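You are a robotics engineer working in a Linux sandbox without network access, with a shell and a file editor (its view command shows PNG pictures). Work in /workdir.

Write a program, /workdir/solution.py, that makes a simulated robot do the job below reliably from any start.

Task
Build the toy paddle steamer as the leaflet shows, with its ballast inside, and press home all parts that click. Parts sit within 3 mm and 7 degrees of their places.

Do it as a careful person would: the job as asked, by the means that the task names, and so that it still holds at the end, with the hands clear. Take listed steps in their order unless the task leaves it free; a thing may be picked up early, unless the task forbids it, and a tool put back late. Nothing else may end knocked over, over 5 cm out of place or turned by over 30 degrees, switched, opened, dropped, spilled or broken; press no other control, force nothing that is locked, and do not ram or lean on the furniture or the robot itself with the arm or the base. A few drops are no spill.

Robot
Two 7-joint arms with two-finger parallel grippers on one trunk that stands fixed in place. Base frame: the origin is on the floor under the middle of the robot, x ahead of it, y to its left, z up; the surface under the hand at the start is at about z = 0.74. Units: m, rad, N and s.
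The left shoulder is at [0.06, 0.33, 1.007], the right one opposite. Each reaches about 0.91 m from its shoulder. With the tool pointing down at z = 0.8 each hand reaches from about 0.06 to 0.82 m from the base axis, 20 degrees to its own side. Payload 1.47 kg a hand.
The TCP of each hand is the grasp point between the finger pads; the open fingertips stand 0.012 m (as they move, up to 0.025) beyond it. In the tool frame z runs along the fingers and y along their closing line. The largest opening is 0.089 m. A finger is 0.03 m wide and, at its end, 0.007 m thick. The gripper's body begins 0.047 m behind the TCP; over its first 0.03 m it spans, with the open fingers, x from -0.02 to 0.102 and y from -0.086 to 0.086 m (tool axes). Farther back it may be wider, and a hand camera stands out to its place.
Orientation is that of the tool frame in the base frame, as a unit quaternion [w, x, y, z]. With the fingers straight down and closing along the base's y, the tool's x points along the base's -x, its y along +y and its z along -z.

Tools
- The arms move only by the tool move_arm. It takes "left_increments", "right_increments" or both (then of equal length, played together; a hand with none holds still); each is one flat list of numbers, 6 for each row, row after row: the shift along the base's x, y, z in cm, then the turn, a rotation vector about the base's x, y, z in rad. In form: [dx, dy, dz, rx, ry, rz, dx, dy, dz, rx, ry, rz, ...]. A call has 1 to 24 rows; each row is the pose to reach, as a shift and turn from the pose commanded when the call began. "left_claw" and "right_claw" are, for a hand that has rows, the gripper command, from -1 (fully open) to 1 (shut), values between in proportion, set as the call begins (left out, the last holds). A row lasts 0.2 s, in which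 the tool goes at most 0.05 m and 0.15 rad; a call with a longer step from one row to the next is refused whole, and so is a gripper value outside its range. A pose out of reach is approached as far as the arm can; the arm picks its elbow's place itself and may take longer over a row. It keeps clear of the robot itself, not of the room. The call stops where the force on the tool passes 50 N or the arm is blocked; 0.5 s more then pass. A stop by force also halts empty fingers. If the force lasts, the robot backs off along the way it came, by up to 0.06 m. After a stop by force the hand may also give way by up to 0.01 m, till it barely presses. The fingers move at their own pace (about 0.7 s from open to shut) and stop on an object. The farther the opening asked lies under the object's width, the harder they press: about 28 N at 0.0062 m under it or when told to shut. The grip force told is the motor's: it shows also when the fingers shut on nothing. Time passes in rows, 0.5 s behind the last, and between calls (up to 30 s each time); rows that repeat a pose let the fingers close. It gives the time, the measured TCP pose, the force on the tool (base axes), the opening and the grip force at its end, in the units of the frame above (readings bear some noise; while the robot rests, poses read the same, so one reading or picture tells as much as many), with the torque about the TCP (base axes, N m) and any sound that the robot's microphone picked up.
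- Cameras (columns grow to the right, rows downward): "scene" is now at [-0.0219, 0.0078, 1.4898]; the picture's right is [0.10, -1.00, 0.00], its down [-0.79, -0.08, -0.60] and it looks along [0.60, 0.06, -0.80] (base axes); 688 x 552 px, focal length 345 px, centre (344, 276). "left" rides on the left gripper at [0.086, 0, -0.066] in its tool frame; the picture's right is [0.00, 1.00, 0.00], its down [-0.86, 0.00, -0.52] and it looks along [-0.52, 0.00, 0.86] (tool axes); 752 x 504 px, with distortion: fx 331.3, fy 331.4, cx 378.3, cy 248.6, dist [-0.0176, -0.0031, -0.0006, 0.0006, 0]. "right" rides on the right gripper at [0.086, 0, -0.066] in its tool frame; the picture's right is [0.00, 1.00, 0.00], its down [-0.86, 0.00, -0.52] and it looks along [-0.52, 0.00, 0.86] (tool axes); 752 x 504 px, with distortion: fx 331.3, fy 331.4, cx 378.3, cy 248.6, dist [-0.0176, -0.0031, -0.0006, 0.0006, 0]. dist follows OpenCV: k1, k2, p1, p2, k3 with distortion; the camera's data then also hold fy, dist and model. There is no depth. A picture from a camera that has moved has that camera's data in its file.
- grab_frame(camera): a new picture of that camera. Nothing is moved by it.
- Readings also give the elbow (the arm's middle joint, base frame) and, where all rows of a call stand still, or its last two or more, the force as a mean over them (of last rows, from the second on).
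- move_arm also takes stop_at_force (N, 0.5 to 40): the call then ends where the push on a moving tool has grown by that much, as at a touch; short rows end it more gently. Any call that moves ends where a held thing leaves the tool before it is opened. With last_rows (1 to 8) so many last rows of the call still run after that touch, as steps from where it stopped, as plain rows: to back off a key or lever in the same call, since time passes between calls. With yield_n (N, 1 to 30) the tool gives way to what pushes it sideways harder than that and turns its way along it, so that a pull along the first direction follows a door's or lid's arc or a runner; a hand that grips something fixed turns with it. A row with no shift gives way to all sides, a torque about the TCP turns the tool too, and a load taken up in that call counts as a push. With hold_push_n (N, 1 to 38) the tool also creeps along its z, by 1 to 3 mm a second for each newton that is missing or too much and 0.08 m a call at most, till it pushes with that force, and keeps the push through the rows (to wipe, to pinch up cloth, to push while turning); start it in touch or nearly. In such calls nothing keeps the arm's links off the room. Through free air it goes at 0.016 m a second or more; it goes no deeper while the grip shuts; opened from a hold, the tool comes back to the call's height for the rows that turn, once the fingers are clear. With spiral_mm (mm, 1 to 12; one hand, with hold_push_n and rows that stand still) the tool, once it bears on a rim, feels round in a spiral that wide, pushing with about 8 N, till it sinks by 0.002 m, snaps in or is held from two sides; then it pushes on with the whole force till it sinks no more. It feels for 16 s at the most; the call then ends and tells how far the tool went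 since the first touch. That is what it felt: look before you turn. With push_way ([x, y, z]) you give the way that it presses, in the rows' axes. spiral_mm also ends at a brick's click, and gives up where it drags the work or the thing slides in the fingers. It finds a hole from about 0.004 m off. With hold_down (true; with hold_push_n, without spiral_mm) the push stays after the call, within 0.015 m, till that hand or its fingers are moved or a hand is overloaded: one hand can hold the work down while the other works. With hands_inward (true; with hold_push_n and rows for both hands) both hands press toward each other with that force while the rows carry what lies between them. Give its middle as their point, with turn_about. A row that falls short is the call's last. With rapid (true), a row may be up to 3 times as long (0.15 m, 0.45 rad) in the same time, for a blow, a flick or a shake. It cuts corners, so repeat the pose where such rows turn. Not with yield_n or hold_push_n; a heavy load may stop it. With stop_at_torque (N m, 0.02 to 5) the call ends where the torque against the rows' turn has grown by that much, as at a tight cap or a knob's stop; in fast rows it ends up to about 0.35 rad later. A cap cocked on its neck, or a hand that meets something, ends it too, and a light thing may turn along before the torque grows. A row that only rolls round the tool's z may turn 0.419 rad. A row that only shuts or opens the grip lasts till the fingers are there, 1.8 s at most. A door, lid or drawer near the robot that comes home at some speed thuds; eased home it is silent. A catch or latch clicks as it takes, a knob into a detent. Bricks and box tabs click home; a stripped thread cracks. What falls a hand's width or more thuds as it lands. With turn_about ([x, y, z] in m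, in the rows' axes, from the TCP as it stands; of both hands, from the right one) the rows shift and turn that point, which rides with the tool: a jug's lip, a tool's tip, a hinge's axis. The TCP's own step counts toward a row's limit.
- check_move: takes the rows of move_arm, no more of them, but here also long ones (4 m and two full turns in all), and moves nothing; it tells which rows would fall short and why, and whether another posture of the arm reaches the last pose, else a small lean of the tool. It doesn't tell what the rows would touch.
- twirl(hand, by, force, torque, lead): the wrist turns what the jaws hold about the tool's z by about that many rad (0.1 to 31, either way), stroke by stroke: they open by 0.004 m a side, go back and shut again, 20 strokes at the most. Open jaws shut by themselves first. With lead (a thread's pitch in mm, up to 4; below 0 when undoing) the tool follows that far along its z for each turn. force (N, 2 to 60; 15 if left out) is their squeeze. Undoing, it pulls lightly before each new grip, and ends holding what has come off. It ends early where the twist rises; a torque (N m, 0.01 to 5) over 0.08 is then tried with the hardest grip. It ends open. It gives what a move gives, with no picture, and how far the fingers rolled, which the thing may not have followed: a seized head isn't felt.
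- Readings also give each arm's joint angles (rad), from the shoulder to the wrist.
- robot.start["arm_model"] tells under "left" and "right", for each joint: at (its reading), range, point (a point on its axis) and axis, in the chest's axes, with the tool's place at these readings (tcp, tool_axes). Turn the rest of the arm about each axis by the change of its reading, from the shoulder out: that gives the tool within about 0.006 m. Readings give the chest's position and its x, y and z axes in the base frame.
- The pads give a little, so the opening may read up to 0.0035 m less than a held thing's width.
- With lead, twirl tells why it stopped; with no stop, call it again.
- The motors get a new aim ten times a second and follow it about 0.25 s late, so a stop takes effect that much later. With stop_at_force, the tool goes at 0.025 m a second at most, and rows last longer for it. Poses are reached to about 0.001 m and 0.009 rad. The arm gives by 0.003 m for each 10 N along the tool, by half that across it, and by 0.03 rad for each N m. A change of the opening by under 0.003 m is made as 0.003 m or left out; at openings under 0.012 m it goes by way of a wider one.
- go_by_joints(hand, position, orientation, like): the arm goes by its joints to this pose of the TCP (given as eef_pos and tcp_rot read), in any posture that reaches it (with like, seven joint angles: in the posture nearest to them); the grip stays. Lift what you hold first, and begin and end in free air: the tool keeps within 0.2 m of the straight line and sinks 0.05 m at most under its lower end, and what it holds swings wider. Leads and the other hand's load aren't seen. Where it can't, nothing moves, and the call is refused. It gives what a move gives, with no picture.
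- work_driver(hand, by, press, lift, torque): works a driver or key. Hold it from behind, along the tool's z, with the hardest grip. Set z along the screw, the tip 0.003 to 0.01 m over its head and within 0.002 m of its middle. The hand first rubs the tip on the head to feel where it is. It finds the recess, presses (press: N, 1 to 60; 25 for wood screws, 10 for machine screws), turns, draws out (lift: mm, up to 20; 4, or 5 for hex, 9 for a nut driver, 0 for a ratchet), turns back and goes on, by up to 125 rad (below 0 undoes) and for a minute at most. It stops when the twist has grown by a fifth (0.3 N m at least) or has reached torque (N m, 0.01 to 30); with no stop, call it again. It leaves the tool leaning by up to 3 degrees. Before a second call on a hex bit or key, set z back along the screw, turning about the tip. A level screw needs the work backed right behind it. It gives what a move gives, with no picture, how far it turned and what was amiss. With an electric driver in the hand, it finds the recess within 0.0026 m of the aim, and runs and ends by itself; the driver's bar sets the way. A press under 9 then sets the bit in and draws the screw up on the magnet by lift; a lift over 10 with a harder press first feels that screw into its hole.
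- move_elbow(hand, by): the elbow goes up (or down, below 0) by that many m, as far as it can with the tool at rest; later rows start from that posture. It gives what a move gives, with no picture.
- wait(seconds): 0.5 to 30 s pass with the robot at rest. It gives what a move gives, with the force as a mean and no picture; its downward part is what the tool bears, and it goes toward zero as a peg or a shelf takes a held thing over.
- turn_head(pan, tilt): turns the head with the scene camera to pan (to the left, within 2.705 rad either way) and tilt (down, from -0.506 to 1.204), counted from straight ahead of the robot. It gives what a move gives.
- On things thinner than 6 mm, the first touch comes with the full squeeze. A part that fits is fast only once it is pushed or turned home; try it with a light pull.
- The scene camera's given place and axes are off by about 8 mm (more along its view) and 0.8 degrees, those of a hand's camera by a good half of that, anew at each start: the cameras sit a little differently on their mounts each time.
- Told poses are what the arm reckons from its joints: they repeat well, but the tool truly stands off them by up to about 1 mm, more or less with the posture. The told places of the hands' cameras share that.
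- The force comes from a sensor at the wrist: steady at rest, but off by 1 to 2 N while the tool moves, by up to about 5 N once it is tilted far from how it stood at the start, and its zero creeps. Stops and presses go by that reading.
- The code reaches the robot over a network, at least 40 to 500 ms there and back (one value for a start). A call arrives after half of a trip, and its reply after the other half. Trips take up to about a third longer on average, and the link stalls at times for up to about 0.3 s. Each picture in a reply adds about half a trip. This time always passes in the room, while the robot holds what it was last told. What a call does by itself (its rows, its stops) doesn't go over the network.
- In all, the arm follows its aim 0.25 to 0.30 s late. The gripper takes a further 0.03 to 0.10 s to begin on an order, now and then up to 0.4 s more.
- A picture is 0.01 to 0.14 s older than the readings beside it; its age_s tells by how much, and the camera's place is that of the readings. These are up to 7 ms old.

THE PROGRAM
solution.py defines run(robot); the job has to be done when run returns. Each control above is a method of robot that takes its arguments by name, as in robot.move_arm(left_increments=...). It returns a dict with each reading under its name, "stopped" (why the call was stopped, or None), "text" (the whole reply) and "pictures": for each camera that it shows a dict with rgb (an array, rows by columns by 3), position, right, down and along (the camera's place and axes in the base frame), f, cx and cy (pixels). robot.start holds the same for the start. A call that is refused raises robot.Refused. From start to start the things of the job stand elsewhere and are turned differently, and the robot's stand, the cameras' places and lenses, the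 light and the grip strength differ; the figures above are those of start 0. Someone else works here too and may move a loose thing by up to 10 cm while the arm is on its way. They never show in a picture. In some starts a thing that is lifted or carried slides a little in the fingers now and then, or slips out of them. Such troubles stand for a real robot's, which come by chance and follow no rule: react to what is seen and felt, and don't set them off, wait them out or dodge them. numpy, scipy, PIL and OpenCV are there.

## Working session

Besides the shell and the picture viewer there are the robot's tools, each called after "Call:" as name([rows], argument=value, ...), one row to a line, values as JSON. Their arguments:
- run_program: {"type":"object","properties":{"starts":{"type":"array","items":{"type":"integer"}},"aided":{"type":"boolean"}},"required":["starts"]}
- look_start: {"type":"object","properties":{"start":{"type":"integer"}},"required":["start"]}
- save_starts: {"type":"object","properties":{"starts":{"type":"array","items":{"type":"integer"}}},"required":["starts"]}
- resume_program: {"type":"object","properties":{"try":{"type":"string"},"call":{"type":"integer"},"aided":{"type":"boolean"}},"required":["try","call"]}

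Start 0 reads:
clock: 0.0
left_eef_pos: [0.4171, 0.2006, 1.0476]
left_tcp_rot: [0.0, 0.0, 1.0, 0.0]
left_force: [0.0, 0.0, 0.0]
left_ft_torque: [0.0, 0.0, 0.0]
left_opening: 0.0888
left_gripper_force: 0.1
left_joint angles: [0.668, -0.351, -0.271, 2.149, -0.094, 1.333, -2.705]
left_elbow: [0.0269, 0.3741, 1.3001]
right_eef_pos: [0.4462, -0.1238, 1.0315]
right_tcp_rot: [0.0, 0.0, 1.0, 0.0]
right_force: [0.0, 0.0, 0.0]
right_ft_torque: [0.0, 0.0, 0.0]
right_opening: 0.0888
right_gripper_force: 0.0
right_joint angles: [0.744, -0.143, -0.237, 2.005, -0.035, 1.274, -2.621]
right_elbow: [0.0749, -0.333, 1.304]
chest position: [0.0001, 0.0001, 1.0071]
chest axes: [[1.0, 0.0, 0.0], [0.0, 1.0, 0.0], [0.0, 0.0, 1.0]]
head pan, tilt: [0.096, 0.925]
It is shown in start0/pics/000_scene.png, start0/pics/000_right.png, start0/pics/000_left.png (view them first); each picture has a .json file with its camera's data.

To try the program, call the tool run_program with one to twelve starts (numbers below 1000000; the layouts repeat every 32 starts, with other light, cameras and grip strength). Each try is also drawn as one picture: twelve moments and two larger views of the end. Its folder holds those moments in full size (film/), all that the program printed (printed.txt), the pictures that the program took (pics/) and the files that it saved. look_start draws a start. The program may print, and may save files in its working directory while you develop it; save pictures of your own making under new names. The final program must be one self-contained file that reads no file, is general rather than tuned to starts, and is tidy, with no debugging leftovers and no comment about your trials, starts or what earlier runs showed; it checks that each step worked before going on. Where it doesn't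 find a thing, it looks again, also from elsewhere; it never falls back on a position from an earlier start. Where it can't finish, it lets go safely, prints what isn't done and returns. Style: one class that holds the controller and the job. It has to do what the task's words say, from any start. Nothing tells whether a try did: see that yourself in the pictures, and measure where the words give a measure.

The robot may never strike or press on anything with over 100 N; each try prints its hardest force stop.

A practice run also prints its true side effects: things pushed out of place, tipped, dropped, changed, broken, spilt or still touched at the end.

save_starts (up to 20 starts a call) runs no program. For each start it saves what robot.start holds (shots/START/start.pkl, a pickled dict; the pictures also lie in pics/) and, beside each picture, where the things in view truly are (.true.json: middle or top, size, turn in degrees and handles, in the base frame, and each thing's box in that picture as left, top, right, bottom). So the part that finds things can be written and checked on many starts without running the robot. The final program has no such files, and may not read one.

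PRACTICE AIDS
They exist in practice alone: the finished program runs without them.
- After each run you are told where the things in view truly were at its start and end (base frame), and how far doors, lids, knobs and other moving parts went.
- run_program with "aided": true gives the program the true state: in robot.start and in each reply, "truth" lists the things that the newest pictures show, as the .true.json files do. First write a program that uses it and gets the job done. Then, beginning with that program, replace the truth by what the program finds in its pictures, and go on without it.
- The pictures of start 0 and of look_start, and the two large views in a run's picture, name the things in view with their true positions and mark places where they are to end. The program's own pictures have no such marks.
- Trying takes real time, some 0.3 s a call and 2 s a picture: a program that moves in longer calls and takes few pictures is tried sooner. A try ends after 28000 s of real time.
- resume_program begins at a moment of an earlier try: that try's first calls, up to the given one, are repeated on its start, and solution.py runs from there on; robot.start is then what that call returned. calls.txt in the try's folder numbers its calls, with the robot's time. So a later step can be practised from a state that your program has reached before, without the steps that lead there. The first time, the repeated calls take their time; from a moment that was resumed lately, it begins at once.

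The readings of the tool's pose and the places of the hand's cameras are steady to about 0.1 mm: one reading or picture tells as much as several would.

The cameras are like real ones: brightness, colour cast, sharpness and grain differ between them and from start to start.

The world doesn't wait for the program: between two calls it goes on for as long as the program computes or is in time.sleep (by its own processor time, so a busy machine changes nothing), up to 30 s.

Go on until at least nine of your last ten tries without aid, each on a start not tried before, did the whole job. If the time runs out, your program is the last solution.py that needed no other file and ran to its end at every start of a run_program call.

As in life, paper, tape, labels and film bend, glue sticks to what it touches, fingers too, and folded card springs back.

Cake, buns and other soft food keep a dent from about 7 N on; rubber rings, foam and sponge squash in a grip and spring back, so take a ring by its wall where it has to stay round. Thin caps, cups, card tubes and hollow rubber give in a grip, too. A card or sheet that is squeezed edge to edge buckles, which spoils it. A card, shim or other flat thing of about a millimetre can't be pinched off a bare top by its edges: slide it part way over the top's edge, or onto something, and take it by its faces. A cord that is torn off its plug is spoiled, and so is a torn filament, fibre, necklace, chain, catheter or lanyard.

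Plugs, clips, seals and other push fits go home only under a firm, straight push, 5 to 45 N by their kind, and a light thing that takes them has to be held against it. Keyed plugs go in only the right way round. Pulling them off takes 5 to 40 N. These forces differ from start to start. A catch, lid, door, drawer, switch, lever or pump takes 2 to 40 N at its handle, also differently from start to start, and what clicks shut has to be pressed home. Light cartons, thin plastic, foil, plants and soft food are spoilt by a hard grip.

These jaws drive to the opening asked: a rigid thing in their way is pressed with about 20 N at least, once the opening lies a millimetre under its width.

```bash
cd /workdir; ls -laR . | head -50; cat start0/pics/*.json; nproc; free -g
```

```text
.:
total 16
drwxr-xr-x  4 agent agent 4096 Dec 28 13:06 .
drwxr-xr-x 22 root  root  4096 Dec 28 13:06 ..
drwxr-xr-x  2 agent agent 4096 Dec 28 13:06 pics
drwxr-xr-x  3 agent agent 4096 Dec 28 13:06 start0

./pics:
total 8
drwxr-xr-x 2 agent agent 4096 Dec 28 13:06 .
drwxr-xr-x 4 agent agent 4096 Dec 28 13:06 ..

./start0:
total 12
drwxr-xr-x 3 agent agent 4096 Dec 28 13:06 .
drwxr-xr-x 4 agent agent 4096 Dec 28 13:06 ..
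drwxr-xr-x 2 agent agent 4096 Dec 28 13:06 pics

./start0/pics:
total 1472
drwxr-xr-x 2 agent agent   4096 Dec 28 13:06 .
drwxr-xr-x 3 agent agent   4096 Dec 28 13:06 ..
-rw-r--r-- 1 agent agent    277 Jan  1  1970 000_left.json
-rw-r--r-- 1 agent agent 485288 Jan  1  1970 000_left.png
-rw-r--r-- 1 agent agent    274 Jan  1  1970 000_right.json
-rw-r--r-- 1 agent agent 489174 Jan  1  1970 000_right.png
-rw-r--r-- 1 agent agent    199 Jan  1  1970 000_scene.json
-rw-r--r-- 1 agent agent 506074 Jan  1  1970 000_scene.png
{"position": [0.3305, 0.2003, 1.1138], "right": [0.0005, 1.0, -0.0003], "down": [0.8556, -0.0003, 0.5175], "along": [0.5175, -0.0005, -0.8556], "f": 331.3, "cx": 378.3, "cy": 248.6, "fy": 331.4, "dist": [-0.0176, -0.0031, -0.0006, 0.0006, 0], "model": "radial", "age_s": 0.035}{"position": [0.3603, -0.124, 1.0977], "right": [0.001, 1.0, -0.0006], "down": [0.8554, -0.0006, 0.518], "along": [0.518, -0.0009, -0.8554], "f": 331.3, "cx": 378.3, "cy": 248.6, "fy": 331.4, "dist": [-0.0176, -0.0031, -0.0006, 0.0006, 0], "model": "radial", "age_s": 0.051}{"position": [-0.0219, 0.0078, 1.4898], "right": [0.0967, -0.9953, 0.0], "down": [-0.7945, -0.0772, -0.6023], "along": [0.5995, 0.0582, -0.7983], "f": 345.3, "cx": 344.0, "cy": 276.0, "age_s": 0.038}2
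               total        used        free      shared  buff/cache   available
Mem:               3           0           3           0           0           3
Swap:              0           0           0
```

View /workdir/start0/pics/000_scene.png

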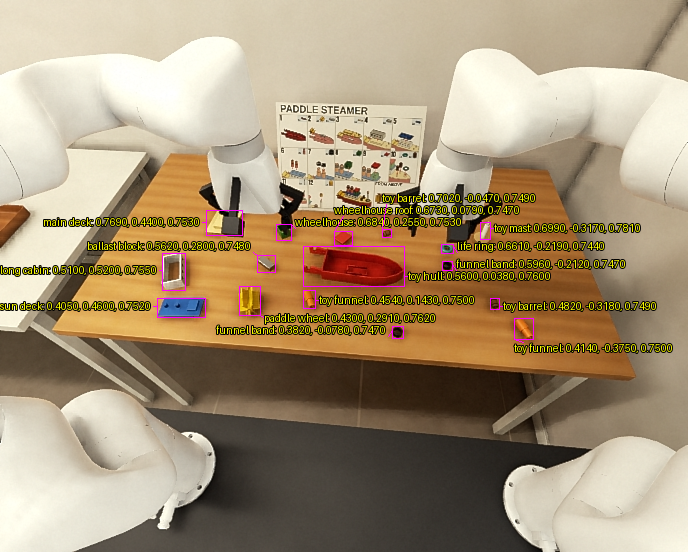

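View /workdir/start0/pics/000_right.png

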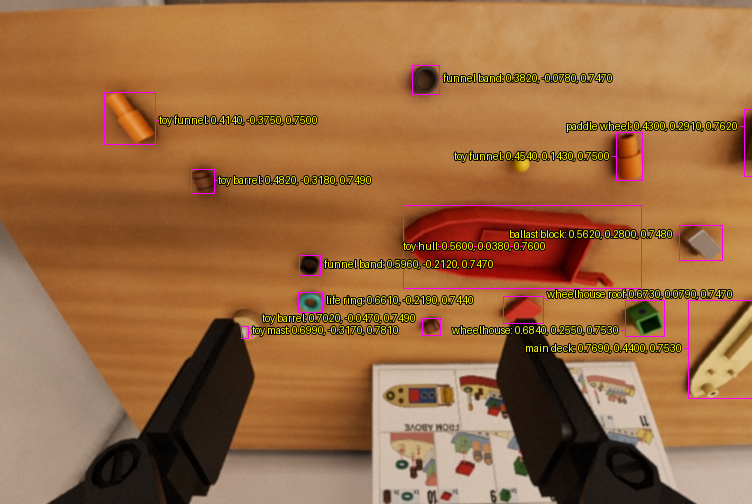

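View /workdir/start0/pics/000_left.png

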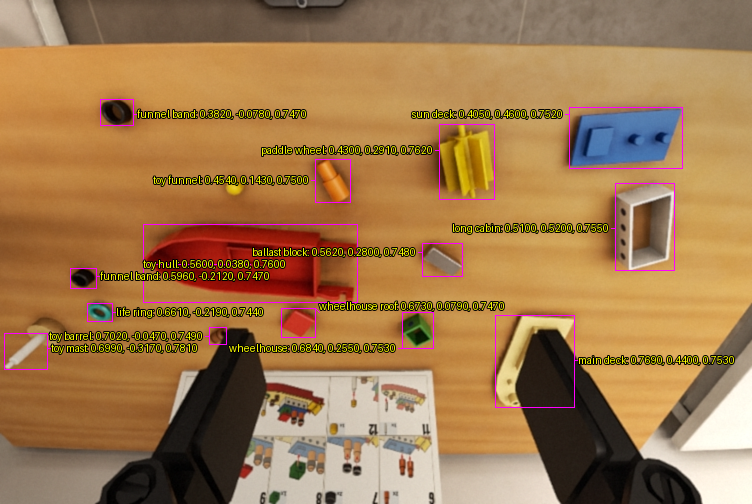

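Call:
save_starts(starts=[0,1,2,3,4,5,6,7,8,9,10,11,12,13,14,15])

```text
shots/0: start.pkl, pics/000_scene.true.json, pics/000_right.true.json, pics/000_left.true.json
shots/1: start.pkl, pics/000_scene.true.json, pics/000_right.true.json, pics/000_left.true.json
shots/2: start.pkl, pics/000_scene.true.json, pics/000_right.true.json, pics/000_left.true.json
shots/3: start.pkl, pics/000_scene.true.json, pics/000_right.true.json, pics/000_left.true.json
shots/4: start.pkl, pics/000_scene.true.json, pics/000_right.true.json, pics/000_left.true.json
shots/5: start.pkl, pics/000_scene.true.json, pics/000_right.true.json, pics/000_left.true.json
shots/6: start.pkl, pics/000_scene.true.json, pics/000_right.true.json, pics/000_left.true.json
shots/7: start.pkl, pics/000_scene.true.json, pics/000_right.true.json, pics/000_left.true.json
shots/8: start.pkl, pics/000_scene.true.json, pics/000_right.true.json, pics/000_left.true.json
shots/9: start.pkl, pics/000_scene.true.json, pics/000_right.true.json, pics/000_left.true.json
shots/10: start.pkl, pics/000_scene.true.json, pics/000_right.true.json, pics/000_left.true.json
shots/11: start.pkl, pics/000_scene.true.json, pics/000_right.true.json, pics/000_left.true.json
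shots/12: start.pkl, pics/000_scene.true.json, pics/000_right.true.json, pics/000_left.true.json
shots/13: start.pkl, pics/000_scene.true.json, pics/000_right.true.json, pics/000_left.true.json
shots/14: start.pkl, pics/000_scene.true.json, pics/000_right.true.json, pics/000_left.true.json
shots/15: start.pkl, pics/000_scene.true.json, pics/000_right.true.json, pics/000_left.true.json
```

Call:
look_start(start=1)

```text
clock: 0.0
left_eef_pos: [0.4319, 0.1671, 1.0186]
left_tcp_rot: [0.0, 0.0, 1.0, 0.0]
left_force: [0.0, 0.0, 0.0]
left_ft_torque: [0.0, 0.0, 0.0]
left_opening: 0.0889
left_gripper_force: 0.1
left_joint angles: [0.686, -0.25, -0.246, 2.145, -0.065, 1.239, -2.674]
left_elbow: [0.05, 0.355, 1.3029]
right_eef_pos: [0.4218, -0.1907, 1.0206]
right_tcp_rot: [0.0, 0.0, 1.0, 0.0]
right_force: [0.0, 0.0, 0.0]
right_ft_torque: [0.0, 0.0, 0.0]
right_opening: 0.0889
right_gripper_force: 0.0
right_joint angles: [1.414, -0.51, -0.862, 2.18, -0.391, 1.33, -2.424]
right_elbow: [0.081, -0.448, 1.279]
chest position: [-0.0001, -0.0003, 1.007]
chest axes: [[1.0, -0.0002, 0.0], [0.0002, 1.0, 0.0], [0.0, 0.0, 1.0]]
head pan, tilt: [0.131, 0.96]
pictures: runs/002_start1/pics/000_scene.png, runs/002_start1/pics/000_right.png, runs/002_start1/pics/000_left.png
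```

```bash
cd /workdir; ls shots/0 shots/0/pics; cat shots/0/pics/000_scene.true.json; echo; python3 -c "
import pickle
d=pickle.load(open('shots/0/start.pkl','rb'))
for k,v in d.items():
    if k=='pictures':
        for c,p in v.items(): print(c,{a:(b if a!='rgb' else b.shape) for a,b in p.items()})
    else: print(k,v)
"; python3 -c "import cv2,scipy,numpy,sys;print(cv2.__version__,scipy.__version__,numpy.__version__,sys.version)"; pip list 2>/dev/null; which gcc g++ cc
```

```text
shots/0:
pics
start.pkl

shots/0/pics:
000_left.json
000_left.png
000_left.true.json
000_right.json
000_right.png
000_right.true.json
000_scene.json
000_scene.png
000_scene.true.json
{"time_s": 0.0, "things": [{"name": "toy hull", "centre": [0.56, 0.038, 0.76], "size": [0.26, 0.08, 0.04], "yaw": -95.0, "tilt": 0, "foot_top_z": [0.74, 0.78], "box": [303, 246, 404, 286]}, {"name": "ballast block", "centre": [0.562, 0.28, 0.748], "size": [0.05, 0.02, 0.016], "yaw": -125.0, "tilt": 0, "foot_top_z": [0.74, 0.756], "box": [257, 255, 275, 272]}, {"name": "paddle wheel", "centre": [0.43, 0.291, 0.762], "size": [0.05, 0.045, 0.082], "yaw": -73.0, "tilt": 90, "foot_top_z": [0.74, 0.785], "box": [239, 286, 260, 315]}, {"name": "funnel band", "centre": [0.382, -0.078, 0.747], "size": [0.024, 0.024, 0.014], "yaw": -102.0, "tilt": 0, "foot_top_z": [0.74, 0.754], "box": [392, 326, 403, 338]}, {"name": "funnel band", "centre": [0.596, -0.212, 0.747], "size": [0.024, 0.024, 0.014], "yaw": -72.0, "tilt": 0, "foot_top_z": [0.74, 0.754], "box": [442, 261, 452, 270]}, {"name": "toy mast", "centre": [0.699, -0.317, 0.781], "size": [0.012, 0.012, 0.074], "yaw": -65.0, "tilt": 0, "foot_top_z": [0.744, 0.818], "box": [480, 222, 490, 239]}, {"name": "life ring", "centre": [0.661, -0.219, 0.744], "size": [0.033, 0.033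, 0.008], "yaw": 84.0, "tilt": 0, "foot_top_z": [0.74, 0.748], "box": [441, 244, 453, 253]}, {"name": "main deck", "centre": [0.769, 0.44, 0.753], "size": [0.212, 0.08, 0.026], "yaw": -4.0, "tilt": 0, "foot_top_z": [0.74, 0.766], "box": [206, 210, 242, 235]}, {"name": "long cabin", "centre": [0.51, 0.52, 0.755], "size": [0.096, 0.047, 0.03], "yaw": 21.0, "tilt": 0, "foot_top_z": [0.74, 0.77], "box": [162, 253, 185, 290]}, {"name": "sun deck", "centre": [0.405, 0.46, 0.752], "size": [0.104, 0.054, 0.024], "yaw": -85.0, "tilt": 0, "foot_top_z": [0.74, 0.764], "box": [157, 298, 205, 317]}, {"name": "wheelhouse", "centre": [0.684, 0.255, 0.753], "size": [0.03, 0.036, 0.026], "yaw": 125.0, "tilt": 0, "foot_top_z": [0.74, 0.766], "box": [276, 224, 291, 240]}, {"name": "wheelhouse roof", "centre": [0.673, 0.079, 0.747], "size": [0.036, 0.042, 0.015], "yaw": -127.0, "tilt": 0, "foot_top_z": [0.74, 0.755], "box": [334, 231, 352, 245]}, {"name": "toy funnel", "centre": [0.454, 0.143, 0.75], "size": [0.021, 0.021, 0.046], "yaw": -154.0, "tilt": 90, "foot_top_z": [0.74, 0.761], "box": [303, 290, 315, 308]}, {"name": "toy barrel", "centre": [0.482, -0.318, 0.749], "size": [0.018, 0.018, 0.022], "yaw": -175.0, "tilt": 90, "foot_top_z": [0.74, 0.758], "box": [490, 298, 499, 309]}, {"name": "toy funnel", "centre": [0.414, -0.375, 0.75], "size": [0.021, 0.021, 0.046], "yaw": -157.0, "tilt": 90, "foot_top_z": [0.74, 0.761], "box": [514, 318, 533, 339]}, {"name": "toy barrel", "centre": [0.702, -0.047, 0.749], "size": [0.018, 0.018, 0.022], "yaw": 122.0, "tilt": 90, "foot_top_z": [0.74, 0.758], "box": [382, 229, 391, 237]}]}
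stopped None
text clock: 0.0
left_eef_pos: [0.4171, 0.2006, 1.0476]
left_tcp_rot: [0.0, 0.0, 1.0, 0.0]
left_force: [0.0, 0.0, 0.0]
left_ft_torque: [0.0, 0.0, 0.0]
left_opening: 0.0888
left_gripper_force: 0.1
left_joint angles: [0.668, -0.351, -0.271, 2.149, -0.094, 1.333, -2.705]
left_elbow: [0.0269, 0.3741, 1.3001]
right_eef_pos: [0.4462, -0.1238, 1.0315]
right_tcp_rot: [0.0, 0.0, 1.0, 0.0]
right_force: [0.0, 0.0, 0.0]
right_ft_torque: [0.0, 0.0, 0.0]
right_opening: 0.0888
right_gripper_force: 0.0
right_joint angles: [0.744, -0.143, -0.237, 2.005, -0.035, 1.274, -2.621]
right_elbow: [0.0749, -0.333, 1.304]
chest position: [0.0001, 0.0001, 1.0071]
chest axes: [[1.0, 0.0, 0.0], [0.0, 1.0, 0.0], [0.0, 0.0, 1.0]]
head pan, tilt: [0.096, 0.925]
clock 0.0
left_eef_pos [0.4171, 0.2006, 1.0476]
left_tcp_rot [0.0, 0.0, 1.0, 0.0]
left_force [0.0, 0.0, 0.0]
left_ft_torque [0.0, 0.0, 0.0]
left_opening 0.0888
left_gripper_force 0.1
left_joint angles [0.668, -0.351, -0.271, 2.149, -0.094, 1.333, -2.705]
left_elbow [0.0269, 0.3741, 1.3001]
right_eef_pos [0.4462, -0.1238, 1.0315]
right_tcp_rot [0.0, 0.0, 1.0, 0.0]
right_force [0.0, 0.0, 0.0]
right_ft_torque [0.0, 0.0, 0.0]
right_opening 0.0888
right_gripper_force 0.0
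right_joint angles [0.744, -0.143, -0.237, 2.005, -0.035, 1.274, -2.621]
right_elbow [0.0749, -0.333, 1.304]
chest position [0.0001, 0.0001, 1.0071]
chest axes [[1.0, 0.0, 0.0], [0.0, 1.0, 0.0], [0.0, 0.0, 1.0]]
head pan, tilt [0.096, 0.925]
scene {'position': array([-0.0219,  0.0078,  1.4898]), 'right': array([ 0.0967, -0.9953,  0.    ]), 'down': array([-0.7945, -0.0772, -0.6023]), 'along': array([ 0.5995,  0.0582, -0.7983]), 'f': 345.3, 'cx': 344.0, 'cy': 276.0, 'age_s': 0.038, 'rgb': (552, 688, 3)}
right {'position': array([ 0.3603, -0.124 ,  1.0977]), 'right': array([ 1.e-03,  1.e+00, -6.e-04]), 'down': array([ 8.554e-01, -6.000e-04,  5.180e-01]), 'along': array([ 0.518 , -0.0009, -0.8554]), 'f': 331.3, 'cx': 378.3, 'cy': 248.6, 'fy': 331.4, 'dist': array([-0.0176, -0.0031, -0.0006,  0.0006,  0.    ]), 'model': 'radial', 'age_s': 0.051, 'rgb': (504, 752, 3)}
left {'position': array([0.3305, 0.2003, 1.1138]), 'right': array([ 5.e-04,  1.e+00, -3.e-04]), 'down': array([ 8.556e-01, -3.000e-04,  5.175e-01]), 'along': array([ 5.175e-01, -5.000e-04, -8.556e-01]), 'f': 331.3, 'cx': 378.3, 'cy': 248.6, 'fy': 331.4, 'dist': array([-0.0176, -0.0031, -0.0006,  0.0006,  0.    ]), 'model': 'radial', 'age_s': 0.035, 'rgb': (504, 752, 3)}
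arm_model {'left': {'at': [0.66881, -0.35133, -0.27122, 2.1478, -0.09477, 1.33413, -2.70596], 'range': [[-3.05433, 3.05433], [-2.02458, 2.05949], [-3.05433, 3.05433], [-0.05236, 3.15905], [-3.05433, 3.05433], [-1.65806, 3.10669], [-3.05433, 3.05433]], 'point': [[0.06, 0.33, 0.0], [0.06, 0.33, 0.0], [-0.0191, 0.3925, 0.2751], [0.0269, 0.3741, 0.2925], [0.3482, 0.2326, 0.2872], [0.3482, 0.2326, 0.2872], [0.4171, 0.2005, 0.1903]], 'axis': [[0.0, 0.0, -1.0], [0.6201, 0.7846, 0.0], [0.27, -0.2134, -0.9389], [0.4, 0.9119, -0.0922], [-0.8813, 0.4103, 0.2344], [0.422, 0.9066, -0.0002], [0.0, 0.0003, 1.0]], 'slides': [False, False, False, False, False, False, False], 'tcp': [0.4171, 0.2005, 0.0405], 'tool_axes': [[-1.0, 0.0, 0.0], [0.0, 1.0, -0.0003], [0.0, -0.0003, -1.0]]}, 'right': {'at': [0.74403, -0.14242, -0.23702, 2.00538, -0.03508, 1.27444, -2.62131], 'range': [[-3.05433, 3.05433], [-2.02458, 2.05949], [-3.05433, 3.05433], [-0.05236, 3.15905], [-3.05433, 3.05433], [-1.65806, 3.10669], [-3.05433, 3.05433]], 'point': [[0.06, -0.33, 0.0], [0.06, -0.33, 0.0], [0.0294, -0.3582, 0.29], [0.0749, -0.333, 0.2973], [0.3803, -0.1615, 0.2714], [0.3803, -0.1615, 0.2714], [0.4463, -0.1238, 0.1745]], 'axis': [[0.0, 0.0, 1.0], [-0.6773, 0.7357, 0.0], [-0.1044, -0.0961, 0.9899], [-0.4873, 0.8726, 0.0333], [0.8303, 0.4748, -0.2917], [-0.4965, 0.868, -0.0003], [0.0004, -0.0001, -1.0]], 'slides': [False, False, False, False, False, False, False], 'tcp': [0.4463, -0.1238, 0.0247], 'tool_axes': [[-1.0, 0.0007, -0.0004], [0.0007, 1.0, -0.0001], [0.0004, -0.0001, -1.0]]}}
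4.12.0 1.16.1 2.3.5 3.13.15 (main, Aug  5 2026, 12:25:43) [GCC 15.3.0]which: no gcc in (/usr/local/sbin:/usr/local/bin:/usr/sbin:/usr/bin:/sbin:/bin)
which: no g++ in (/usr/local/sbin:/usr/local/bin:/usr/sbin:/usr/bin:/sbin:/bin)
which: no cc in (/usr/local/sbin:/usr/local/bin:/usr/sbin:/usr/bin:/sbin:/bin)
```

View /workdir/runs/002_start1/pics/000_scene.png

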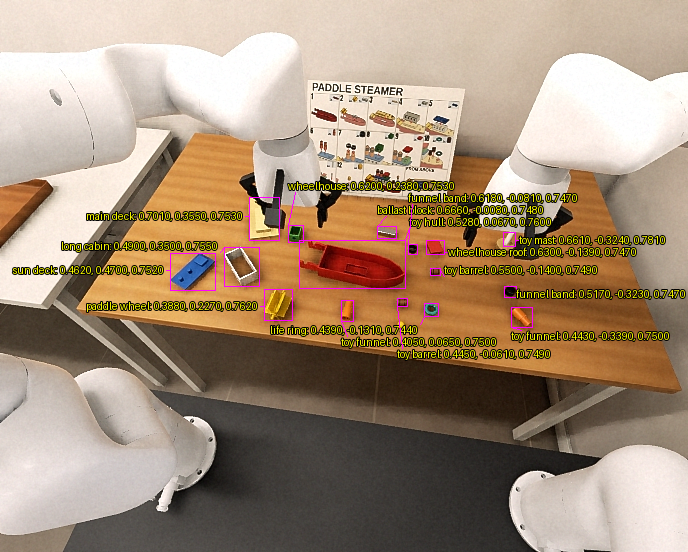

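```bash
cd /workdir; cat > lst.py <<'E'
import json,sys,glob
from collections import defaultdict
D=defaultdict(list)
for s in range(int(sys.argv[1])):
    T={}
    for c in ['scene','left','right']:
        for t in json.load(open(f'shots/{s}/pics/000_{c}.true.json'))['things']:
            T[(t['name'],tuple(t['centre']))]=t
    for k,t in T.items(): D[t['name']].append((s,t))
for n,L in D.items():
    print(n)
    for s,t in L: print('  ',s,t['centre'],t['size'],t['yaw'],t['tilt'],t['foot_top_z'],{k:v for k,v in t.items() if k not in('name','centre','size','yaw','tilt','foot_top_z','box')} or '')
E
python3 lst.py 16
```

```text
toy hull
   0 [0.56, 0.038, 0.76] [0.26, 0.08, 0.04] -95.0 0 [0.74, 0.78] 
   1 [0.528, 0.067, 0.76] [0.26, 0.08, 0.04] -97.0 0 [0.74, 0.78] 
   2 [0.595, 0.121, 0.76] [0.26, 0.08, 0.04] -70.0 0 [0.74, 0.78] 
   3 [0.615, 0.044, 0.76] [0.26, 0.08, 0.04] 154.0 0 [0.74, 0.78] 
   4 [0.564, 0.016, 0.76] [0.26, 0.08, 0.04] -90.0 0 [0.74, 0.78] 
   5 [0.647, 0.015, 0.76] [0.26, 0.08, 0.04] -34.0 0 [0.74, 0.78] 
   6 [0.566, 0.058, 0.76] [0.26, 0.08, 0.04] 78.0 0 [0.74, 0.78] 
   7 [0.708, 0.151, 0.76] [0.26, 0.08, 0.04] -4.0 0 [0.74, 0.78] 
   8 [0.634, -0.065, 0.76] [0.26, 0.08, 0.04] -177.0 0 [0.74, 0.78] 
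   9 [0.6, -0.059, 0.76] [0.26, 0.08, 0.04] -93.0 0 [0.74, 0.78] 
   10 [0.601, 0.178, 0.76] [0.26, 0.08, 0.04] 168.0 0 [0.74, 0.78] 
   11 [0.59, -0.046, 0.76] [0.26, 0.08, 0.04] 76.0 0 [0.74, 0.78] 
   12 [0.653, 0.06, 0.76] [0.26, 0.08, 0.04] -15.0 0 [0.74, 0.78] 
   13 [0.567, 0.08, 0.76] [0.26, 0.08, 0.04] -92.0 0 [0.74, 0.78] 
   14 [0.62, 0.136, 0.76] [0.26, 0.08, 0.04] -90.0 0 [0.74, 0.78] 
   15 [0.538, -0.063, 0.76] [0.26, 0.08, 0.04] -129.0 0 [0.74, 0.78] 
ballast block
   0 [0.562, 0.28, 0.748] [0.05, 0.02, 0.016] -125.0 0 [0.74, 0.756] 
   1 [0.666, -0.008, 0.748] [0.05, 0.02, 0.016] 82.0 0 [0.74, 0.756] 
   2 [0.472, 0.232, 0.748] [0.05, 0.02, 0.016] -96.0 0 [0.74, 0.756] 
   3 [0.465, -0.209, 0.748] [0.05, 0.02, 0.016] -142.0 0 [0.74, 0.756] 
   4 [0.652, 0.183, 0.748] [0.05, 0.02, 0.016] -15.0 0 [0.74, 0.756] 
   5 [0.474, -0.076, 0.748] [0.05, 0.02, 0.016] -119.0 0 [0.74, 0.756] 
   6 [0.429, 0.179, 0.748] [0.05, 0.02, 0.016] -62.0 0 [0.74, 0.756] 
   7 [0.637, 0.034, 0.748] [0.05, 0.02, 0.016] -167.0 0 [0.74, 0.756] 
   8 [0.625, 0.119, 0.748] [0.05, 0.02, 0.016] 170.0 0 [0.74, 0.756] 
   9 [0.544, 0.345, 0.748] [0.05, 0.02, 0.016] 31.0 0 [0.74, 0.756] 
   10 [0.399, 0.166, 0.748] [0.05, 0.02, 0.016] 34.0 0 [0.74, 0.756] 
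   11 [0.367, -0.018, 0.748] [0.05, 0.02, 0.016] -158.0 0 [0.74, 0.756] 
   12 [0.613, 0.235, 0.748] [0.05, 0.02, 0.016] -119.0 0 [0.74, 0.756] 
   13 [0.401, 0.078, 0.748] [0.05, 0.02, 0.016] -113.0 0 [0.74, 0.756] 
   14 [0.496, 0.225, 0.748] [0.05, 0.02, 0.016] 159.0 0 [0.74, 0.756] 
   15 [0.427, 0.276, 0.748] [0.05, 0.02, 0.016] -109.0 0 [0.74, 0.756] 
paddle wheel
   0 [0.43, 0.291, 0.762] [0.05, 0.045, 0.082] -73.0 90 [0.74, 0.785] 
   1 [0.388, 0.227, 0.762] [0.05, 0.045, 0.082] -96.0 90 [0.74, 0.785] 
   2 [0.526, 0.359, 0.762] [0.05, 0.045, 0.082] -65.0 90 [0.74, 0.785] 
   3 [0.41, 0.186, 0.762] [0.05, 0.045, 0.082] -64.0 90 [0.74, 0.785] 
   4 [0.521, 0.27, 0.762] [0.05, 0.045, 0.082] -106.0 90 [0.74, 0.785] 
   5 [0.447, 0.083, 0.762] [0.05, 0.045, 0.082] -74.0 90 [0.74, 0.785] 
   6 [0.448, 0.287, 0.762] [0.05, 0.045, 0.082] -108.0 90 [0.74, 0.785] 
   7 [0.557, 0.324, 0.762] [0.05, 0.045, 0.082] -99.0 90 [0.74, 0.785] 
   8 [0.447, 0.221, 0.762] [0.05, 0.045, 0.082] -68.0 90 [0.74, 0.785] 
   9 [0.442, 0.102, 0.762] [0.05, 0.045, 0.082] -67.0 90 [0.74, 0.785] 
   10 [0.389, 0.361, 0.762] [0.05, 0.045, 0.082] -92.0 90 [0.74, 0.785] 
   11 [0.404, 0.173, 0.762] [0.05, 0.045, 0.082] -102.0 90 [0.74, 0.785] 
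   12 [0.508, 0.193, 0.762] [0.05, 0.045, 0.082] -77.0 90 [0.74, 0.785] 
   13 [0.392, 0.237, 0.762] [0.05, 0.045, 0.082] -101.0 90 [0.74, 0.785] 
   14 [0.45, 0.306, 0.762] [0.05, 0.045, 0.082] -104.0 90 [0.74, 0.785] 
   15 [0.434, 0.145, 0.762] [0.05, 0.045, 0.082] -95.0 90 [0.74, 0.785] 
funnel band
   0 [0.382, -0.078, 0.747] [0.024, 0.024, 0.014] -102.0 0 [0.74, 0.754] 
   0 [0.596, -0.212, 0.747] [0.024, 0.024, 0.014] -72.0 0 [0.74, 0.754] 
   1 [0.517, -0.323, 0.747] [0.024, 0.024, 0.014] 19.0 0 [0.74, 0.754] 
   1 [0.618, -0.081, 0.747] [0.024, 0.024, 0.014] -174.0 0 [0.74, 0.754] 
   2 [0.413, 0.134, 0.747] [0.024, 0.024, 0.014] -124.0 0 [0.74, 0.754] 
   2 [0.545, -0.048, 0.747] [0.024, 0.024, 0.014] 173.0 0 [0.74, 0.754] 
   3 [0.673, -0.288, 0.747] [0.024, 0.024, 0.014] 128.0 0 [0.74, 0.754] 
   3 [0.424, -0.485, 0.747] [0.024, 0.024, 0.014] -47.0 0 [0.74, 0.754] 
   4 [0.369, -0.194, 0.747] [0.024, 0.024, 0.014] -160.0 0 [0.74, 0.754] 
   4 [0.696, -0.044, 0.747] [0.024, 0.024, 0.014] -86.0 0 [0.74, 0.754] 
   5 [0.621, -0.336, 0.747] [0.024, 0.024, 0.014] -46.0 0 [0.74, 0.754] 
   5 [0.652, -0.447, 0.747] [0.024, 0.024, 0.014] -136.0 0 [0.74, 0.754] 
   6 [0.629, -0.372, 0.747] [0.024, 0.024, 0.014] 178.0 0 [0.74, 0.754] 
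   6 [0.398, -0.086, 0.747] [0.024, 0.024, 0.014] -50.0 0 [0.74, 0.754] 
   7 [0.628, -0.308, 0.747] [0.024, 0.024, 0.014] -130.0 0 [0.74, 0.754] 
   7 [0.534, -0.273, 0.747] [0.024, 0.024, 0.014] 120.0 0 [0.74, 0.754] 
   8 [0.71, -0.344, 0.747] [0.024, 0.024, 0.014] 20.0 0 [0.74, 0.754] 
   8 [0.462, -0.273, 0.747] [0.024, 0.024, 0.014] -96.0 0 [0.74, 0.754] 
   9 [0.727, -0.158, 0.747] [0.024, 0.024, 0.014] -169.0 0 [0.74, 0.754] 
   9 [0.468, 0.01, 0.747] [0.024, 0.024, 0.014] 178.0 0 [0.74, 0.754] 
   10 [0.353, 0.066, 0.747] [0.024, 0.024, 0.014] -21.0 0 [0.74, 0.754] 
   10 [0.52, -0.348, 0.747] [0.024, 0.024, 0.014] 154.0 0 [0.74, 0.754] 
   11 [0.367, -0.214, 0.747] [0.024, 0.024, 0.014] 25.0 0 [0.74, 0.754] 
   11 [0.695, -0.467, 0.747] [0.024, 0.024, 0.014] 170.0 0 [0.74, 0.754] 
   12 [0.544, -0.232, 0.747] [0.024, 0.024, 0.014] 141.0 0 [0.74, 0.754] 
   12 [0.468, -0.323, 0.747] [0.024, 0.024, 0.014] -27.0 0 [0.74, 0.754] 
   13 [0.388, -0.041, 0.747] [0.024, 0.024, 0.014] 71.0 0 [0.74, 0.754] 
   13 [0.498, -0.124, 0.747] [0.024, 0.024, 0.014] 159.0 0 [0.74, 0.754] 
   14 [0.455, -0.214, 0.747] [0.024, 0.024, 0.014] -170.0 0 [0.74, 0.754] 
   14 [0.749, -0.15, 0.747] [0.024, 0.024, 0.014] -166.0 0 [0.74, 0.754] 
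   15 [0.559, -0.239, 0.747] [0.024, 0.024, 0.014] -59.0 0 [0.74, 0.754] 
   15 [0.376, -0.059, 0.747] [0.024, 0.024, 0.014] 159.0 0 [0.74, 0.754] 
toy mast
   0 [0.699, -0.317, 0.781] [0.012, 0.012, 0.074] -65.0 0 [0.744, 0.818] 
   1 [0.661, -0.324, 0.781] [0.012, 0.012, 0.074] -58.0 0 [0.744, 0.818] 
   2 [0.551, -0.288, 0.781] [0.012, 0.012, 0.074] -125.0 0 [0.744, 0.818] 
   3 [0.701, -0.348, 0.781] [0.012, 0.012, 0.074] -102.0 0 [0.744, 0.818] 
   4 [0.542, -0.337, 0.781] [0.012, 0.012, 0.074] -121.0 0 [0.744, 0.818] 
   5 [0.742, -0.264, 0.781] [0.012, 0.012, 0.074] -101.0 0 [0.744, 0.818] 
   6 [0.513, -0.306, 0.781] [0.012, 0.012, 0.074] -90.0 0 [0.744, 0.818] 
   7 [0.778, -0.304, 0.781] [0.012, 0.012, 0.074] -102.0 0 [0.744, 0.818] 
   8 [0.791, -0.273, 0.781] [0.012, 0.012, 0.074] -73.0 0 [0.744, 0.818] 
   9 [0.58, -0.37, 0.781] [0.012, 0.012, 0.074] -94.0 0 [0.744, 0.818] 
   10 [0.485, -0.116, 0.781] [0.012, 0.012, 0.074] -77.0 0 [0.744, 0.818] 
   11 [0.645, -0.381, 0.781] [0.012, 0.012, 0.074] -65.0 0 [0.744, 0.818] 
   12 [0.76, -0.377, 0.781] [0.012, 0.012, 0.074] -94.0 0 [0.744, 0.818] 
   13 [0.611, -0.212, 0.781] [0.012, 0.012, 0.074] -118.0 0 [0.744, 0.818] 
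   14 [0.575, -0.258, 0.781] [0.012, 0.012, 0.074] -67.0 0 [0.744, 0.818] 
   15 [0.629, -0.391, 0.781] [0.012, 0.012, 0.074] -73.0 0 [0.744, 0.818] 
life ring
   0 [0.661, -0.219, 0.744] [0.033, 0.033, 0.008] 84.0 0 [0.74, 0.748] 
   1 [0.439, -0.131, 0.744] [0.033, 0.033, 0.008] -85.0 0 [0.74, 0.748] 
   2 [0.672, -0.155, 0.744] [0.033, 0.033, 0.008] 88.0 0 [0.74, 0.748] 
   3 [0.693, -0.097, 0.744] [0.033, 0.033, 0.008] 175.0 0 [0.74, 0.748] 
   4 [0.769, -0.317, 0.744] [0.033, 0.033, 0.008] -85.0 0 [0.74, 0.748] 
   5 [0.775, -0.196, 0.744] [0.033, 0.033, 0.008] -7.0 0 [0.74, 0.748] 
   6 [0.448, -0.204, 0.744] [0.033, 0.033, 0.008] 154.0 0 [0.74, 0.748] 
   7 [0.677, -0.235, 0.744] [0.033, 0.033, 0.008] 88.0 0 [0.74, 0.748] 
   8 [0.575, -0.169, 0.744] [0.033, 0.033, 0.008] -95.0 0 [0.74, 0.748] 
   9 [0.73, -0.295, 0.744] [0.033, 0.033, 0.008] 15.0 0 [0.74, 0.748] 
   10 [0.412, -0.091, 0.744] [0.033, 0.033, 0.008] -17.0 0 [0.74, 0.748] 
   11 [0.671, -0.314, 0.744] [0.033, 0.033, 0.008] -37.0 0 [0.74, 0.748] 
   12 [0.68, -0.278, 0.744] [0.033, 0.033, 0.008] 76.0 0 [0.74, 0.748] 
   13 [0.719, -0.433, 0.744] [0.033, 0.033, 0.008] 168.0 0 [0.74, 0.748] 
   14 [0.444, -0.081, 0.744] [0.033, 0.033, 0.008] 167.0 0 [0.74, 0.748] 
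   15 [0.374, -0.468, 0.744] [0.033, 0.033, 0.008] -172.0 0 [0.74, 0.748] 
main deck
   0 [0.769, 0.44, 0.753] [0.212, 0.08, 0.026] -4.0 0 [0.74, 0.766] 
   1 [0.701, 0.355, 0.753] [0.212, 0.08, 0.026] 18.0 0 [0.74, 0.766] 
   2 [0.752, 0.21, 0.753] [0.212, 0.08, 0.026] -92.0 0 [0.74, 0.766] 
   3 [0.71, 0.324, 0.753] [0.212, 0.08, 0.026] 2.0 0 [0.74, 0.766] 
   4 [0.691, 0.335, 0.753] [0.212, 0.08, 0.026] -78.0 0 [0.74, 0.766] 
   5 [0.76, 0.424, 0.753] [0.212, 0.08, 0.026] 164.0 0 [0.74, 0.766] 
   6 [0.605, 0.501, 0.753] [0.212, 0.08, 0.026] 16.0 0 [0.74, 0.766] 
   7 [0.736, 0.28, 0.753] [0.212, 0.08, 0.026] -14.0 0 [0.74, 0.766] 
   8 [0.803, 0.375, 0.753] [0.212, 0.08, 0.026] -174.0 0 [0.74, 0.766] 
   9 [0.669, 0.183, 0.753] [0.212, 0.08, 0.026] -17.0 0 [0.74, 0.766] 
   10 [0.646, 0.496, 0.753] [0.212, 0.08, 0.026] -95.0 0 [0.74, 0.766] 
   11 [0.731, 0.269, 0.753] [0.212, 0.08, 0.026] 100.0 0 [0.74, 0.766] 
   12 [0.804, 0.328, 0.753] [0.212, 0.08, 0.026] -42.0 0 [0.74, 0.766] 
   13 [0.687, 0.28, 0.753] [0.212, 0.08, 0.026] -90.0 0 [0.74, 0.766] 
   14 [0.779, 0.456, 0.753] [0.212, 0.08, 0.026] 130.0 0 [0.74, 0.766] 
   15 [0.715, 0.248, 0.753] [0.212, 0.08, 0.026] -9.0 0 [0.74, 0.766] 
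long cabin
   0 [0.51, 0.52, 0.755] [0.096, 0.047, 0.03] 21.0 0 [0.74, 0.77] 
   1 [0.49, 0.35, 0.755] [0.096, 0.047, 0.03] -138.0 0 [0.74, 0.77] 
   2 [0.583, 0.529, 0.755] [0.096, 0.047, 0.03] 120.0 0 [0.74, 0.77] 
   3 [0.541, 0.325, 0.755] [0.096, 0.047, 0.03] 106.0 0 [0.74, 0.77] 
   4 [0.554, 0.484, 0.755] [0.096, 0.047, 0.03] -79.0 0 [0.74, 0.77] 
   5 [0.667, 0.239, 0.755] [0.096, 0.047, 0.03] 151.0 0 [0.74, 0.77] 
   6 [0.598, 0.282, 0.755] [0.096, 0.047, 0.03] 79.0 0 [0.74, 0.77] 
   7 [0.616, 0.46, 0.755] [0.096, 0.047, 0.03] -111.0 0 [0.74, 0.77] 
   8 [0.63, 0.326, 0.755] [0.096, 0.047, 0.03] -87.0 0 [0.74, 0.77] 
   9 [0.542, 0.465, 0.755] [0.096, 0.047, 0.03] -120.0 0 [0.74, 0.77] 
   10 [0.51, 0.318, 0.755] [0.096, 0.047, 0.03] -111.0 0 [0.74, 0.77] 
   11 [0.452, 0.301, 0.755] [0.096, 0.047, 0.03] 172.0 0 [0.74, 0.77] 
   12 [0.606, 0.388, 0.755] [0.096, 0.047, 0.03] -90.0 0 [0.74, 0.77] 
   13 [0.551, 0.324, 0.755] [0.096, 0.047, 0.03] -4.0 0 [0.74, 0.77] 
   14 [0.518, 0.571, 0.755] [0.096, 0.047, 0.03] 45.0 0 [0.74, 0.77] 
   15 [0.367, 0.287, 0.755] [0.096, 0.047, 0.03] 87.0 0 [0.74, 0.77] 
sun deck
   0 [0.405, 0.46, 0.752] [0.104, 0.054, 0.024] -85.0 0 [0.74, 0.764] 
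   1 [0.462, 0.47, 0.752] [0.104, 0.054, 0.024] -23.0 0 [0.74, 0.764] 
   2 [0.454, 0.472, 0.752] [0.104, 0.054, 0.024] 79.0 0 [0.74, 0.764] 
   3 [0.412, 0.417, 0.752] [0.104, 0.054, 0.024] 34.0 0 [0.74, 0.764] 
   4 [0.393, 0.37, 0.752] [0.104, 0.054, 0.024] -77.0 0 [0.74, 0.764] 
   5 [0.45, 0.356, 0.752] [0.104, 0.054, 0.024] 39.0 0 [0.74, 0.764] 
   6 [0.385, 0.479, 0.752] [0.104, 0.054, 0.024] 73.0 0 [0.74, 0.764] 
   7 [0.5, 0.149, 0.752] [0.104, 0.054, 0.024] -36.0 0 [0.74, 0.764] 
   8 [0.542, 0.503, 0.752] [0.104, 0.054, 0.024] -77.0 0 [0.74, 0.764] 
   9 [0.763, 0.375, 0.752] [0.104, 0.054, 0.024] 28.0 0 [0.74, 0.764] 
   10 [0.517, 0.448, 0.752] [0.104, 0.054, 0.024] -74.0 0 [0.74, 0.764] 
   11 [0.569, 0.171, 0.752] [0.104, 0.054, 0.024] 51.0 0 [0.74, 0.764] 
   12 [0.507, 0.386, 0.752] [0.104, 0.054, 0.024] -147.0 0 [0.74, 0.764] 
   13 [0.49, 0.525, 0.752] [0.104, 0.054, 0.024] -101.0 0 [0.74, 0.764] 
   14 [0.605, 0.34, 0.752] [0.104, 0.054, 0.024] 112.0 0 [0.74, 0.764] 
   15 [0.538, 0.223, 0.752] [0.104, 0.054, 0.024] -67.0 0 [0.74, 0.764] 
wheelhouse
   0 [0.684, 0.255, 0.753] [0.03, 0.036, 0.026] 125.0 0 [0.74, 0.766] 
   1 [0.62, 0.238, 0.753] [0.03, 0.036, 0.026] 89.0 0 [0.74, 0.766] 
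   2 [0.401, -0.169, 0.753] [0.03, 0.036, 0.026] 43.0 0 [0.74, 0.766] 
   3 [0.464, -0.293, 0.753] [0.03, 0.036, 0.026] 103.0 0 [0.74, 0.766] 
   4 [0.435, -0.182, 0.753] [0.03, 0.036, 0.026] 27.0 0 [0.74, 0.766] 
   5 [0.532, -0.257, 0.753] [0.03, 0.036, 0.026] 125.0 0 [0.74, 0.766] 
   6 [0.551, -0.198, 0.753] [0.03, 0.036, 0.026] 156.0 0 [0.74, 0.766] 
   7 [0.457, 0.289, 0.753] [0.03, 0.036, 0.026] -31.0 0 [0.74, 0.766] 
   8 [0.518, -0.27, 0.753] [0.03, 0.036, 0.026] 6.0 0 [0.74, 0.766] 
   9 [0.436, -0.143, 0.753] [0.03, 0.036, 0.026] -71.0 0 [0.74, 0.766] 
   10 [0.499, -0.189, 0.753] [0.03, 0.036, 0.026] -9.0 0 [0.74, 0.766] 
   11 [0.519, -0.245, 0.753] [0.03, 0.036, 0.026] 64.0 0 [0.74, 0.766] 
   12 [0.725, -0.106, 0.753] [0.03, 0.036, 0.026] 42.0 0 [0.74, 0.766] 
   13 [0.48, -0.249, 0.753] [0.03, 0.036, 0.026] -18.0 0 [0.74, 0.766] 
   14 [0.481, 0.104, 0.753] [0.03, 0.036, 0.026] -50.0 0 [0.74, 0.766] 
   15 [0.383, 0.045, 0.753] [0.03, 0.036, 0.026] 86.0 0 [0.74, 0.766] 
wheelhouse roof
   0 [0.673, 0.079, 0.747] [0.036, 0.042, 0.015] -127.0 0 [0.74, 0.755] 
   1 [0.63, -0.139, 0.747] [0.036, 0.042, 0.015] 108.0 0 [0.74, 0.755] 
   2 [0.733, -0.138, 0.747] [0.036, 0.042, 0.015] -30.0 0 [0.74, 0.755] 
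   3 [0.465, -0.105, 0.747] [0.036, 0.042, 0.015] 26.0 0 [0.74, 0.755] 
   4 [0.445, 0.138, 0.747] [0.036, 0.042, 0.015] 151.0 0 [0.74, 0.755] 
   5 [0.515, -0.189, 0.747] [0.036, 0.042, 0.015] -169.0 0 [0.74, 0.755] 
   6 [0.396, -0.001, 0.747] [0.036, 0.042, 0.015] 147.0 0 [0.74, 0.755] 
   7 [0.575, -0.173, 0.747] [0.036, 0.042, 0.015] 173.0 0 [0.74, 0.755] 
   8 [0.727, 0.069, 0.747] [0.036, 0.042, 0.015] 87.0 0 [0.74, 0.755] 
   9 [0.494, -0.248, 0.747] [0.036, 0.042, 0.015] 38.0 0 [0.74, 0.755] 
   10 [0.527, 0.029, 0.747] [0.036, 0.042, 0.015] 26.0 0 [0.74, 0.755] 
   11 [0.438, -0.322, 0.747] [0.036, 0.042, 0.015] 4.0 0 [0.74, 0.755] 
   12 [0.505, -0.096, 0.747] [0.036, 0.042, 0.015] -77.0 0 [0.74, 0.755] 
   13 [0.458, 0.053, 0.747] [0.036, 0.042, 0.015] 7.0 0 [0.74, 0.755] 
   14 [0.512, -0.114, 0.747] [0.036, 0.042, 0.015] 1.0 0 [0.74, 0.755] 
   15 [0.497, -0.325, 0.747] [0.036, 0.042, 0.015] -143.0 0 [0.74, 0.755] 
toy funnel
   0 [0.454, 0.143, 0.75] [0.021, 0.021, 0.046] -154.0 90 [0.74, 0.761] 
   0 [0.414, -0.375, 0.75] [0.021, 0.021, 0.046] -157.0 90 [0.74, 0.761] 
   1 [0.405, 0.065, 0.75] [0.021, 0.021, 0.046] -3.0 90 [0.74, 0.761] 
   1 [0.443, -0.339, 0.75] [0.021, 0.021, 0.046] -143.0 90 [0.74, 0.761] 
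   2 [0.532, -0.126, 0.75] [0.021, 0.021, 0.046] -169.0 90 [0.74, 0.761] 
   2 [0.784, 0.055, 0.75] [0.021, 0.021, 0.046] 131.0 90 [0.74, 0.761] 
   3 [0.577, -0.323, 0.75] [0.021, 0.021, 0.046] 68.0 90 [0.74, 0.761] 
   3 [0.398, -0.391, 0.75] [0.021, 0.021, 0.046] -70.0 90 [0.74, 0.761] 
   4 [0.569, -0.185, 0.75] [0.021, 0.021, 0.046] -19.0 90 [0.74, 0.761] 
   4 [0.702, 0.069, 0.75] [0.021, 0.021, 0.046] 1.0 90 [0.74, 0.761] 
   5 [0.589, -0.202, 0.75] [0.021, 0.021, 0.046] -13.0 90 [0.74, 0.761] 
   5 [0.671, -0.137, 0.75] [0.021, 0.021, 0.046] -66.0 90 [0.74, 0.761] 
   6 [0.682, -0.355, 0.75] [0.021, 0.021, 0.046] -127.0 90 [0.74, 0.761] 
   6 [0.447, -0.142, 0.75] [0.021, 0.021, 0.046] -106.0 90 [0.74, 0.761] 
   7 [0.567, -0.066, 0.75] [0.021, 0.021, 0.046] -141.0 90 [0.74, 0.761] 
   7 [0.677, -0.172, 0.75] [0.021, 0.021, 0.046] 65.0 90 [0.74, 0.761] 
   8 [0.749, 0.147, 0.75] [0.021, 0.021, 0.046] -62.0 90 [0.74, 0.761] 
   8 [0.547, -0.413, 0.75] [0.021, 0.021, 0.046] -167.0 90 [0.74, 0.761] 
   9 [0.637, -0.27, 0.75] [0.021, 0.021, 0.046] 168.0 90 [0.74, 0.761] 
   9 [0.829, -0.337, 0.75] [0.021, 0.021, 0.046] 96.0 90 [0.74, 0.761] 
   10 [0.718, -0.132, 0.75] [0.021, 0.021, 0.046] -176.0 90 [0.74, 0.761] 
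   10 [0.399, -0.278, 0.75] [0.021, 0.021, 0.046] 138.0 90 [0.74, 0.761] 
   11 [0.501, -0.322, 0.75] [0.021, 0.021, 0.046] -128.0 90 [0.74, 0.761] 
   11 [0.723, -0.167, 0.75] [0.021, 0.021, 0.046] -94.0 90 [0.74, 0.761] 
   12 [0.595, -0.059, 0.75] [0.021, 0.021, 0.046] 107.0 90 [0.74, 0.761] 
   12 [0.513, -0.167, 0.75] [0.021, 0.021, 0.046] -72.0 90 [0.74, 0.761] 
   13 [0.623, -0.101, 0.75] [0.021, 0.021, 0.046] 70.0 90 [0.74, 0.761] 
   13 [0.739, -0.181, 0.75] [0.021, 0.021, 0.046] -146.0 90 [0.74, 0.761] 
   14 [0.746, 0.052, 0.75] [0.021, 0.021, 0.046] -49.0 90 [0.74, 0.761] 
   14 [0.739, 0.163, 0.75] [0.021, 0.021, 0.046] -62.0 90 [0.74, 0.761] 
   15 [0.38, -0.233, 0.75] [0.021, 0.021, 0.046] -30.0 90 [0.74, 0.761] 
   15 [0.58, -0.498, 0.75] [0.021, 0.021, 0.046] 137.0 90 [0.74, 0.761] 
toy barrel
   0 [0.482, -0.318, 0.749] [0.018, 0.018, 0.022] -175.0 90 [0.74, 0.758] 
   0 [0.702, -0.047, 0.749] [0.018, 0.018, 0.022] 122.0 90 [0.74, 0.758] 
   1 [0.55, -0.14, 0.749] [0.018, 0.018, 0.022] 102.0 90 [0.74, 0.758] 
   1 [0.445, -0.061, 0.749] [0.018, 0.018, 0.022] 95.0 90 [0.74, 0.758] 
   2 [0.63, -0.103, 0.749] [0.018, 0.018, 0.022] 35.0 90 [0.74, 0.758] 
   2 [0.465, -0.194, 0.749] [0.018, 0.018, 0.022] 72.0 90 [0.74, 0.758] 
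   3 [0.422, 0.094, 0.749] [0.018, 0.018, 0.022] 66.0 90 [0.74, 0.758] 
   3 [0.534, -0.394, 0.749] [0.018, 0.018, 0.022] -144.0 90 [0.74, 0.758] 
   4 [0.443, -0.39, 0.749] [0.018, 0.018, 0.022] 175.0 90 [0.74, 0.758] 
   4 [0.484, 0.059, 0.749] [0.018, 0.018, 0.022] 115.0 90 [0.74, 0.758] 
   5 [0.726, -0.201, 0.749] [0.018, 0.018, 0.022] -133.0 90 [0.74, 0.758] 
   5 [0.672, -0.292, 0.749] [0.018, 0.018, 0.022] -109.0 90 [0.74, 0.758] 
   6 [0.652, -0.119, 0.749] [0.018, 0.018, 0.022] 62.0 90 [0.74, 0.758] 
   6 [0.451, -0.072, 0.749] [0.018, 0.018, 0.022] -24.0 90 [0.74, 0.758] 
   7 [0.73, -0.044, 0.749] [0.018, 0.018, 0.022] 161.0 90 [0.74, 0.758] 
   7 [0.786, 0.029, 0.749] [0.018, 0.018, 0.022] -133.0 90 [0.74, 0.758] 
   8 [0.454, -0.012, 0.749] [0.018, 0.018, 0.022] -14.0 90 [0.74, 0.758] 
   8 [0.41, -0.093, 0.749] [0.018, 0.018, 0.022] 109.0 90 [0.74, 0.758] 
   9 [0.539, -0.48, 0.749] [0.018, 0.018, 0.022] -4.0 90 [0.74, 0.758] 
   9 [0.719, -0.08, 0.749] [0.018, 0.018, 0.022] 13.0 90 [0.74, 0.758] 
   10 [0.684, -0.077, 0.749] [0.018, 0.018, 0.022] -4.0 90 [0.74, 0.758] 
   10 [0.591, -0.056, 0.749] [0.018, 0.018, 0.022] -51.0 90 [0.74, 0.758] 
   11 [0.645, -0.212, 0.749] [0.018, 0.018, 0.022] 101.0 90 [0.74, 0.758] 
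   11 [0.402, -0.134, 0.749] [0.018, 0.018, 0.022] -32.0 90 [0.74, 0.758] 
   12 [0.613, -0.32, 0.749] [0.018, 0.018, 0.022] -68.0 90 [0.74, 0.758] 
   12 [0.742, -0.209, 0.749] [0.018, 0.018, 0.022] -101.0 90 [0.74, 0.758] 
   13 [0.665, 0.057, 0.749] [0.018, 0.018, 0.022] -155.0 90 [0.74, 0.758] 
   13 [0.46, -0.022, 0.749] [0.018, 0.018, 0.022] 41.0 90 [0.74, 0.758] 
   14 [0.6, -0.053, 0.749] [0.018, 0.018, 0.022] -149.0 90 [0.74, 0.758] 
   14 [0.693, -0.056, 0.749] [0.018, 0.018, 0.022] -171.0 90 [0.74, 0.758] 
   15 [0.69, -0.228, 0.749] [0.018, 0.018, 0.022] -52.0 90 [0.74, 0.758] 
   15 [0.436, -0.394, 0.749] [0.018, 0.018, 0.022] 122.0 90 [0.74, 0.758] 
```

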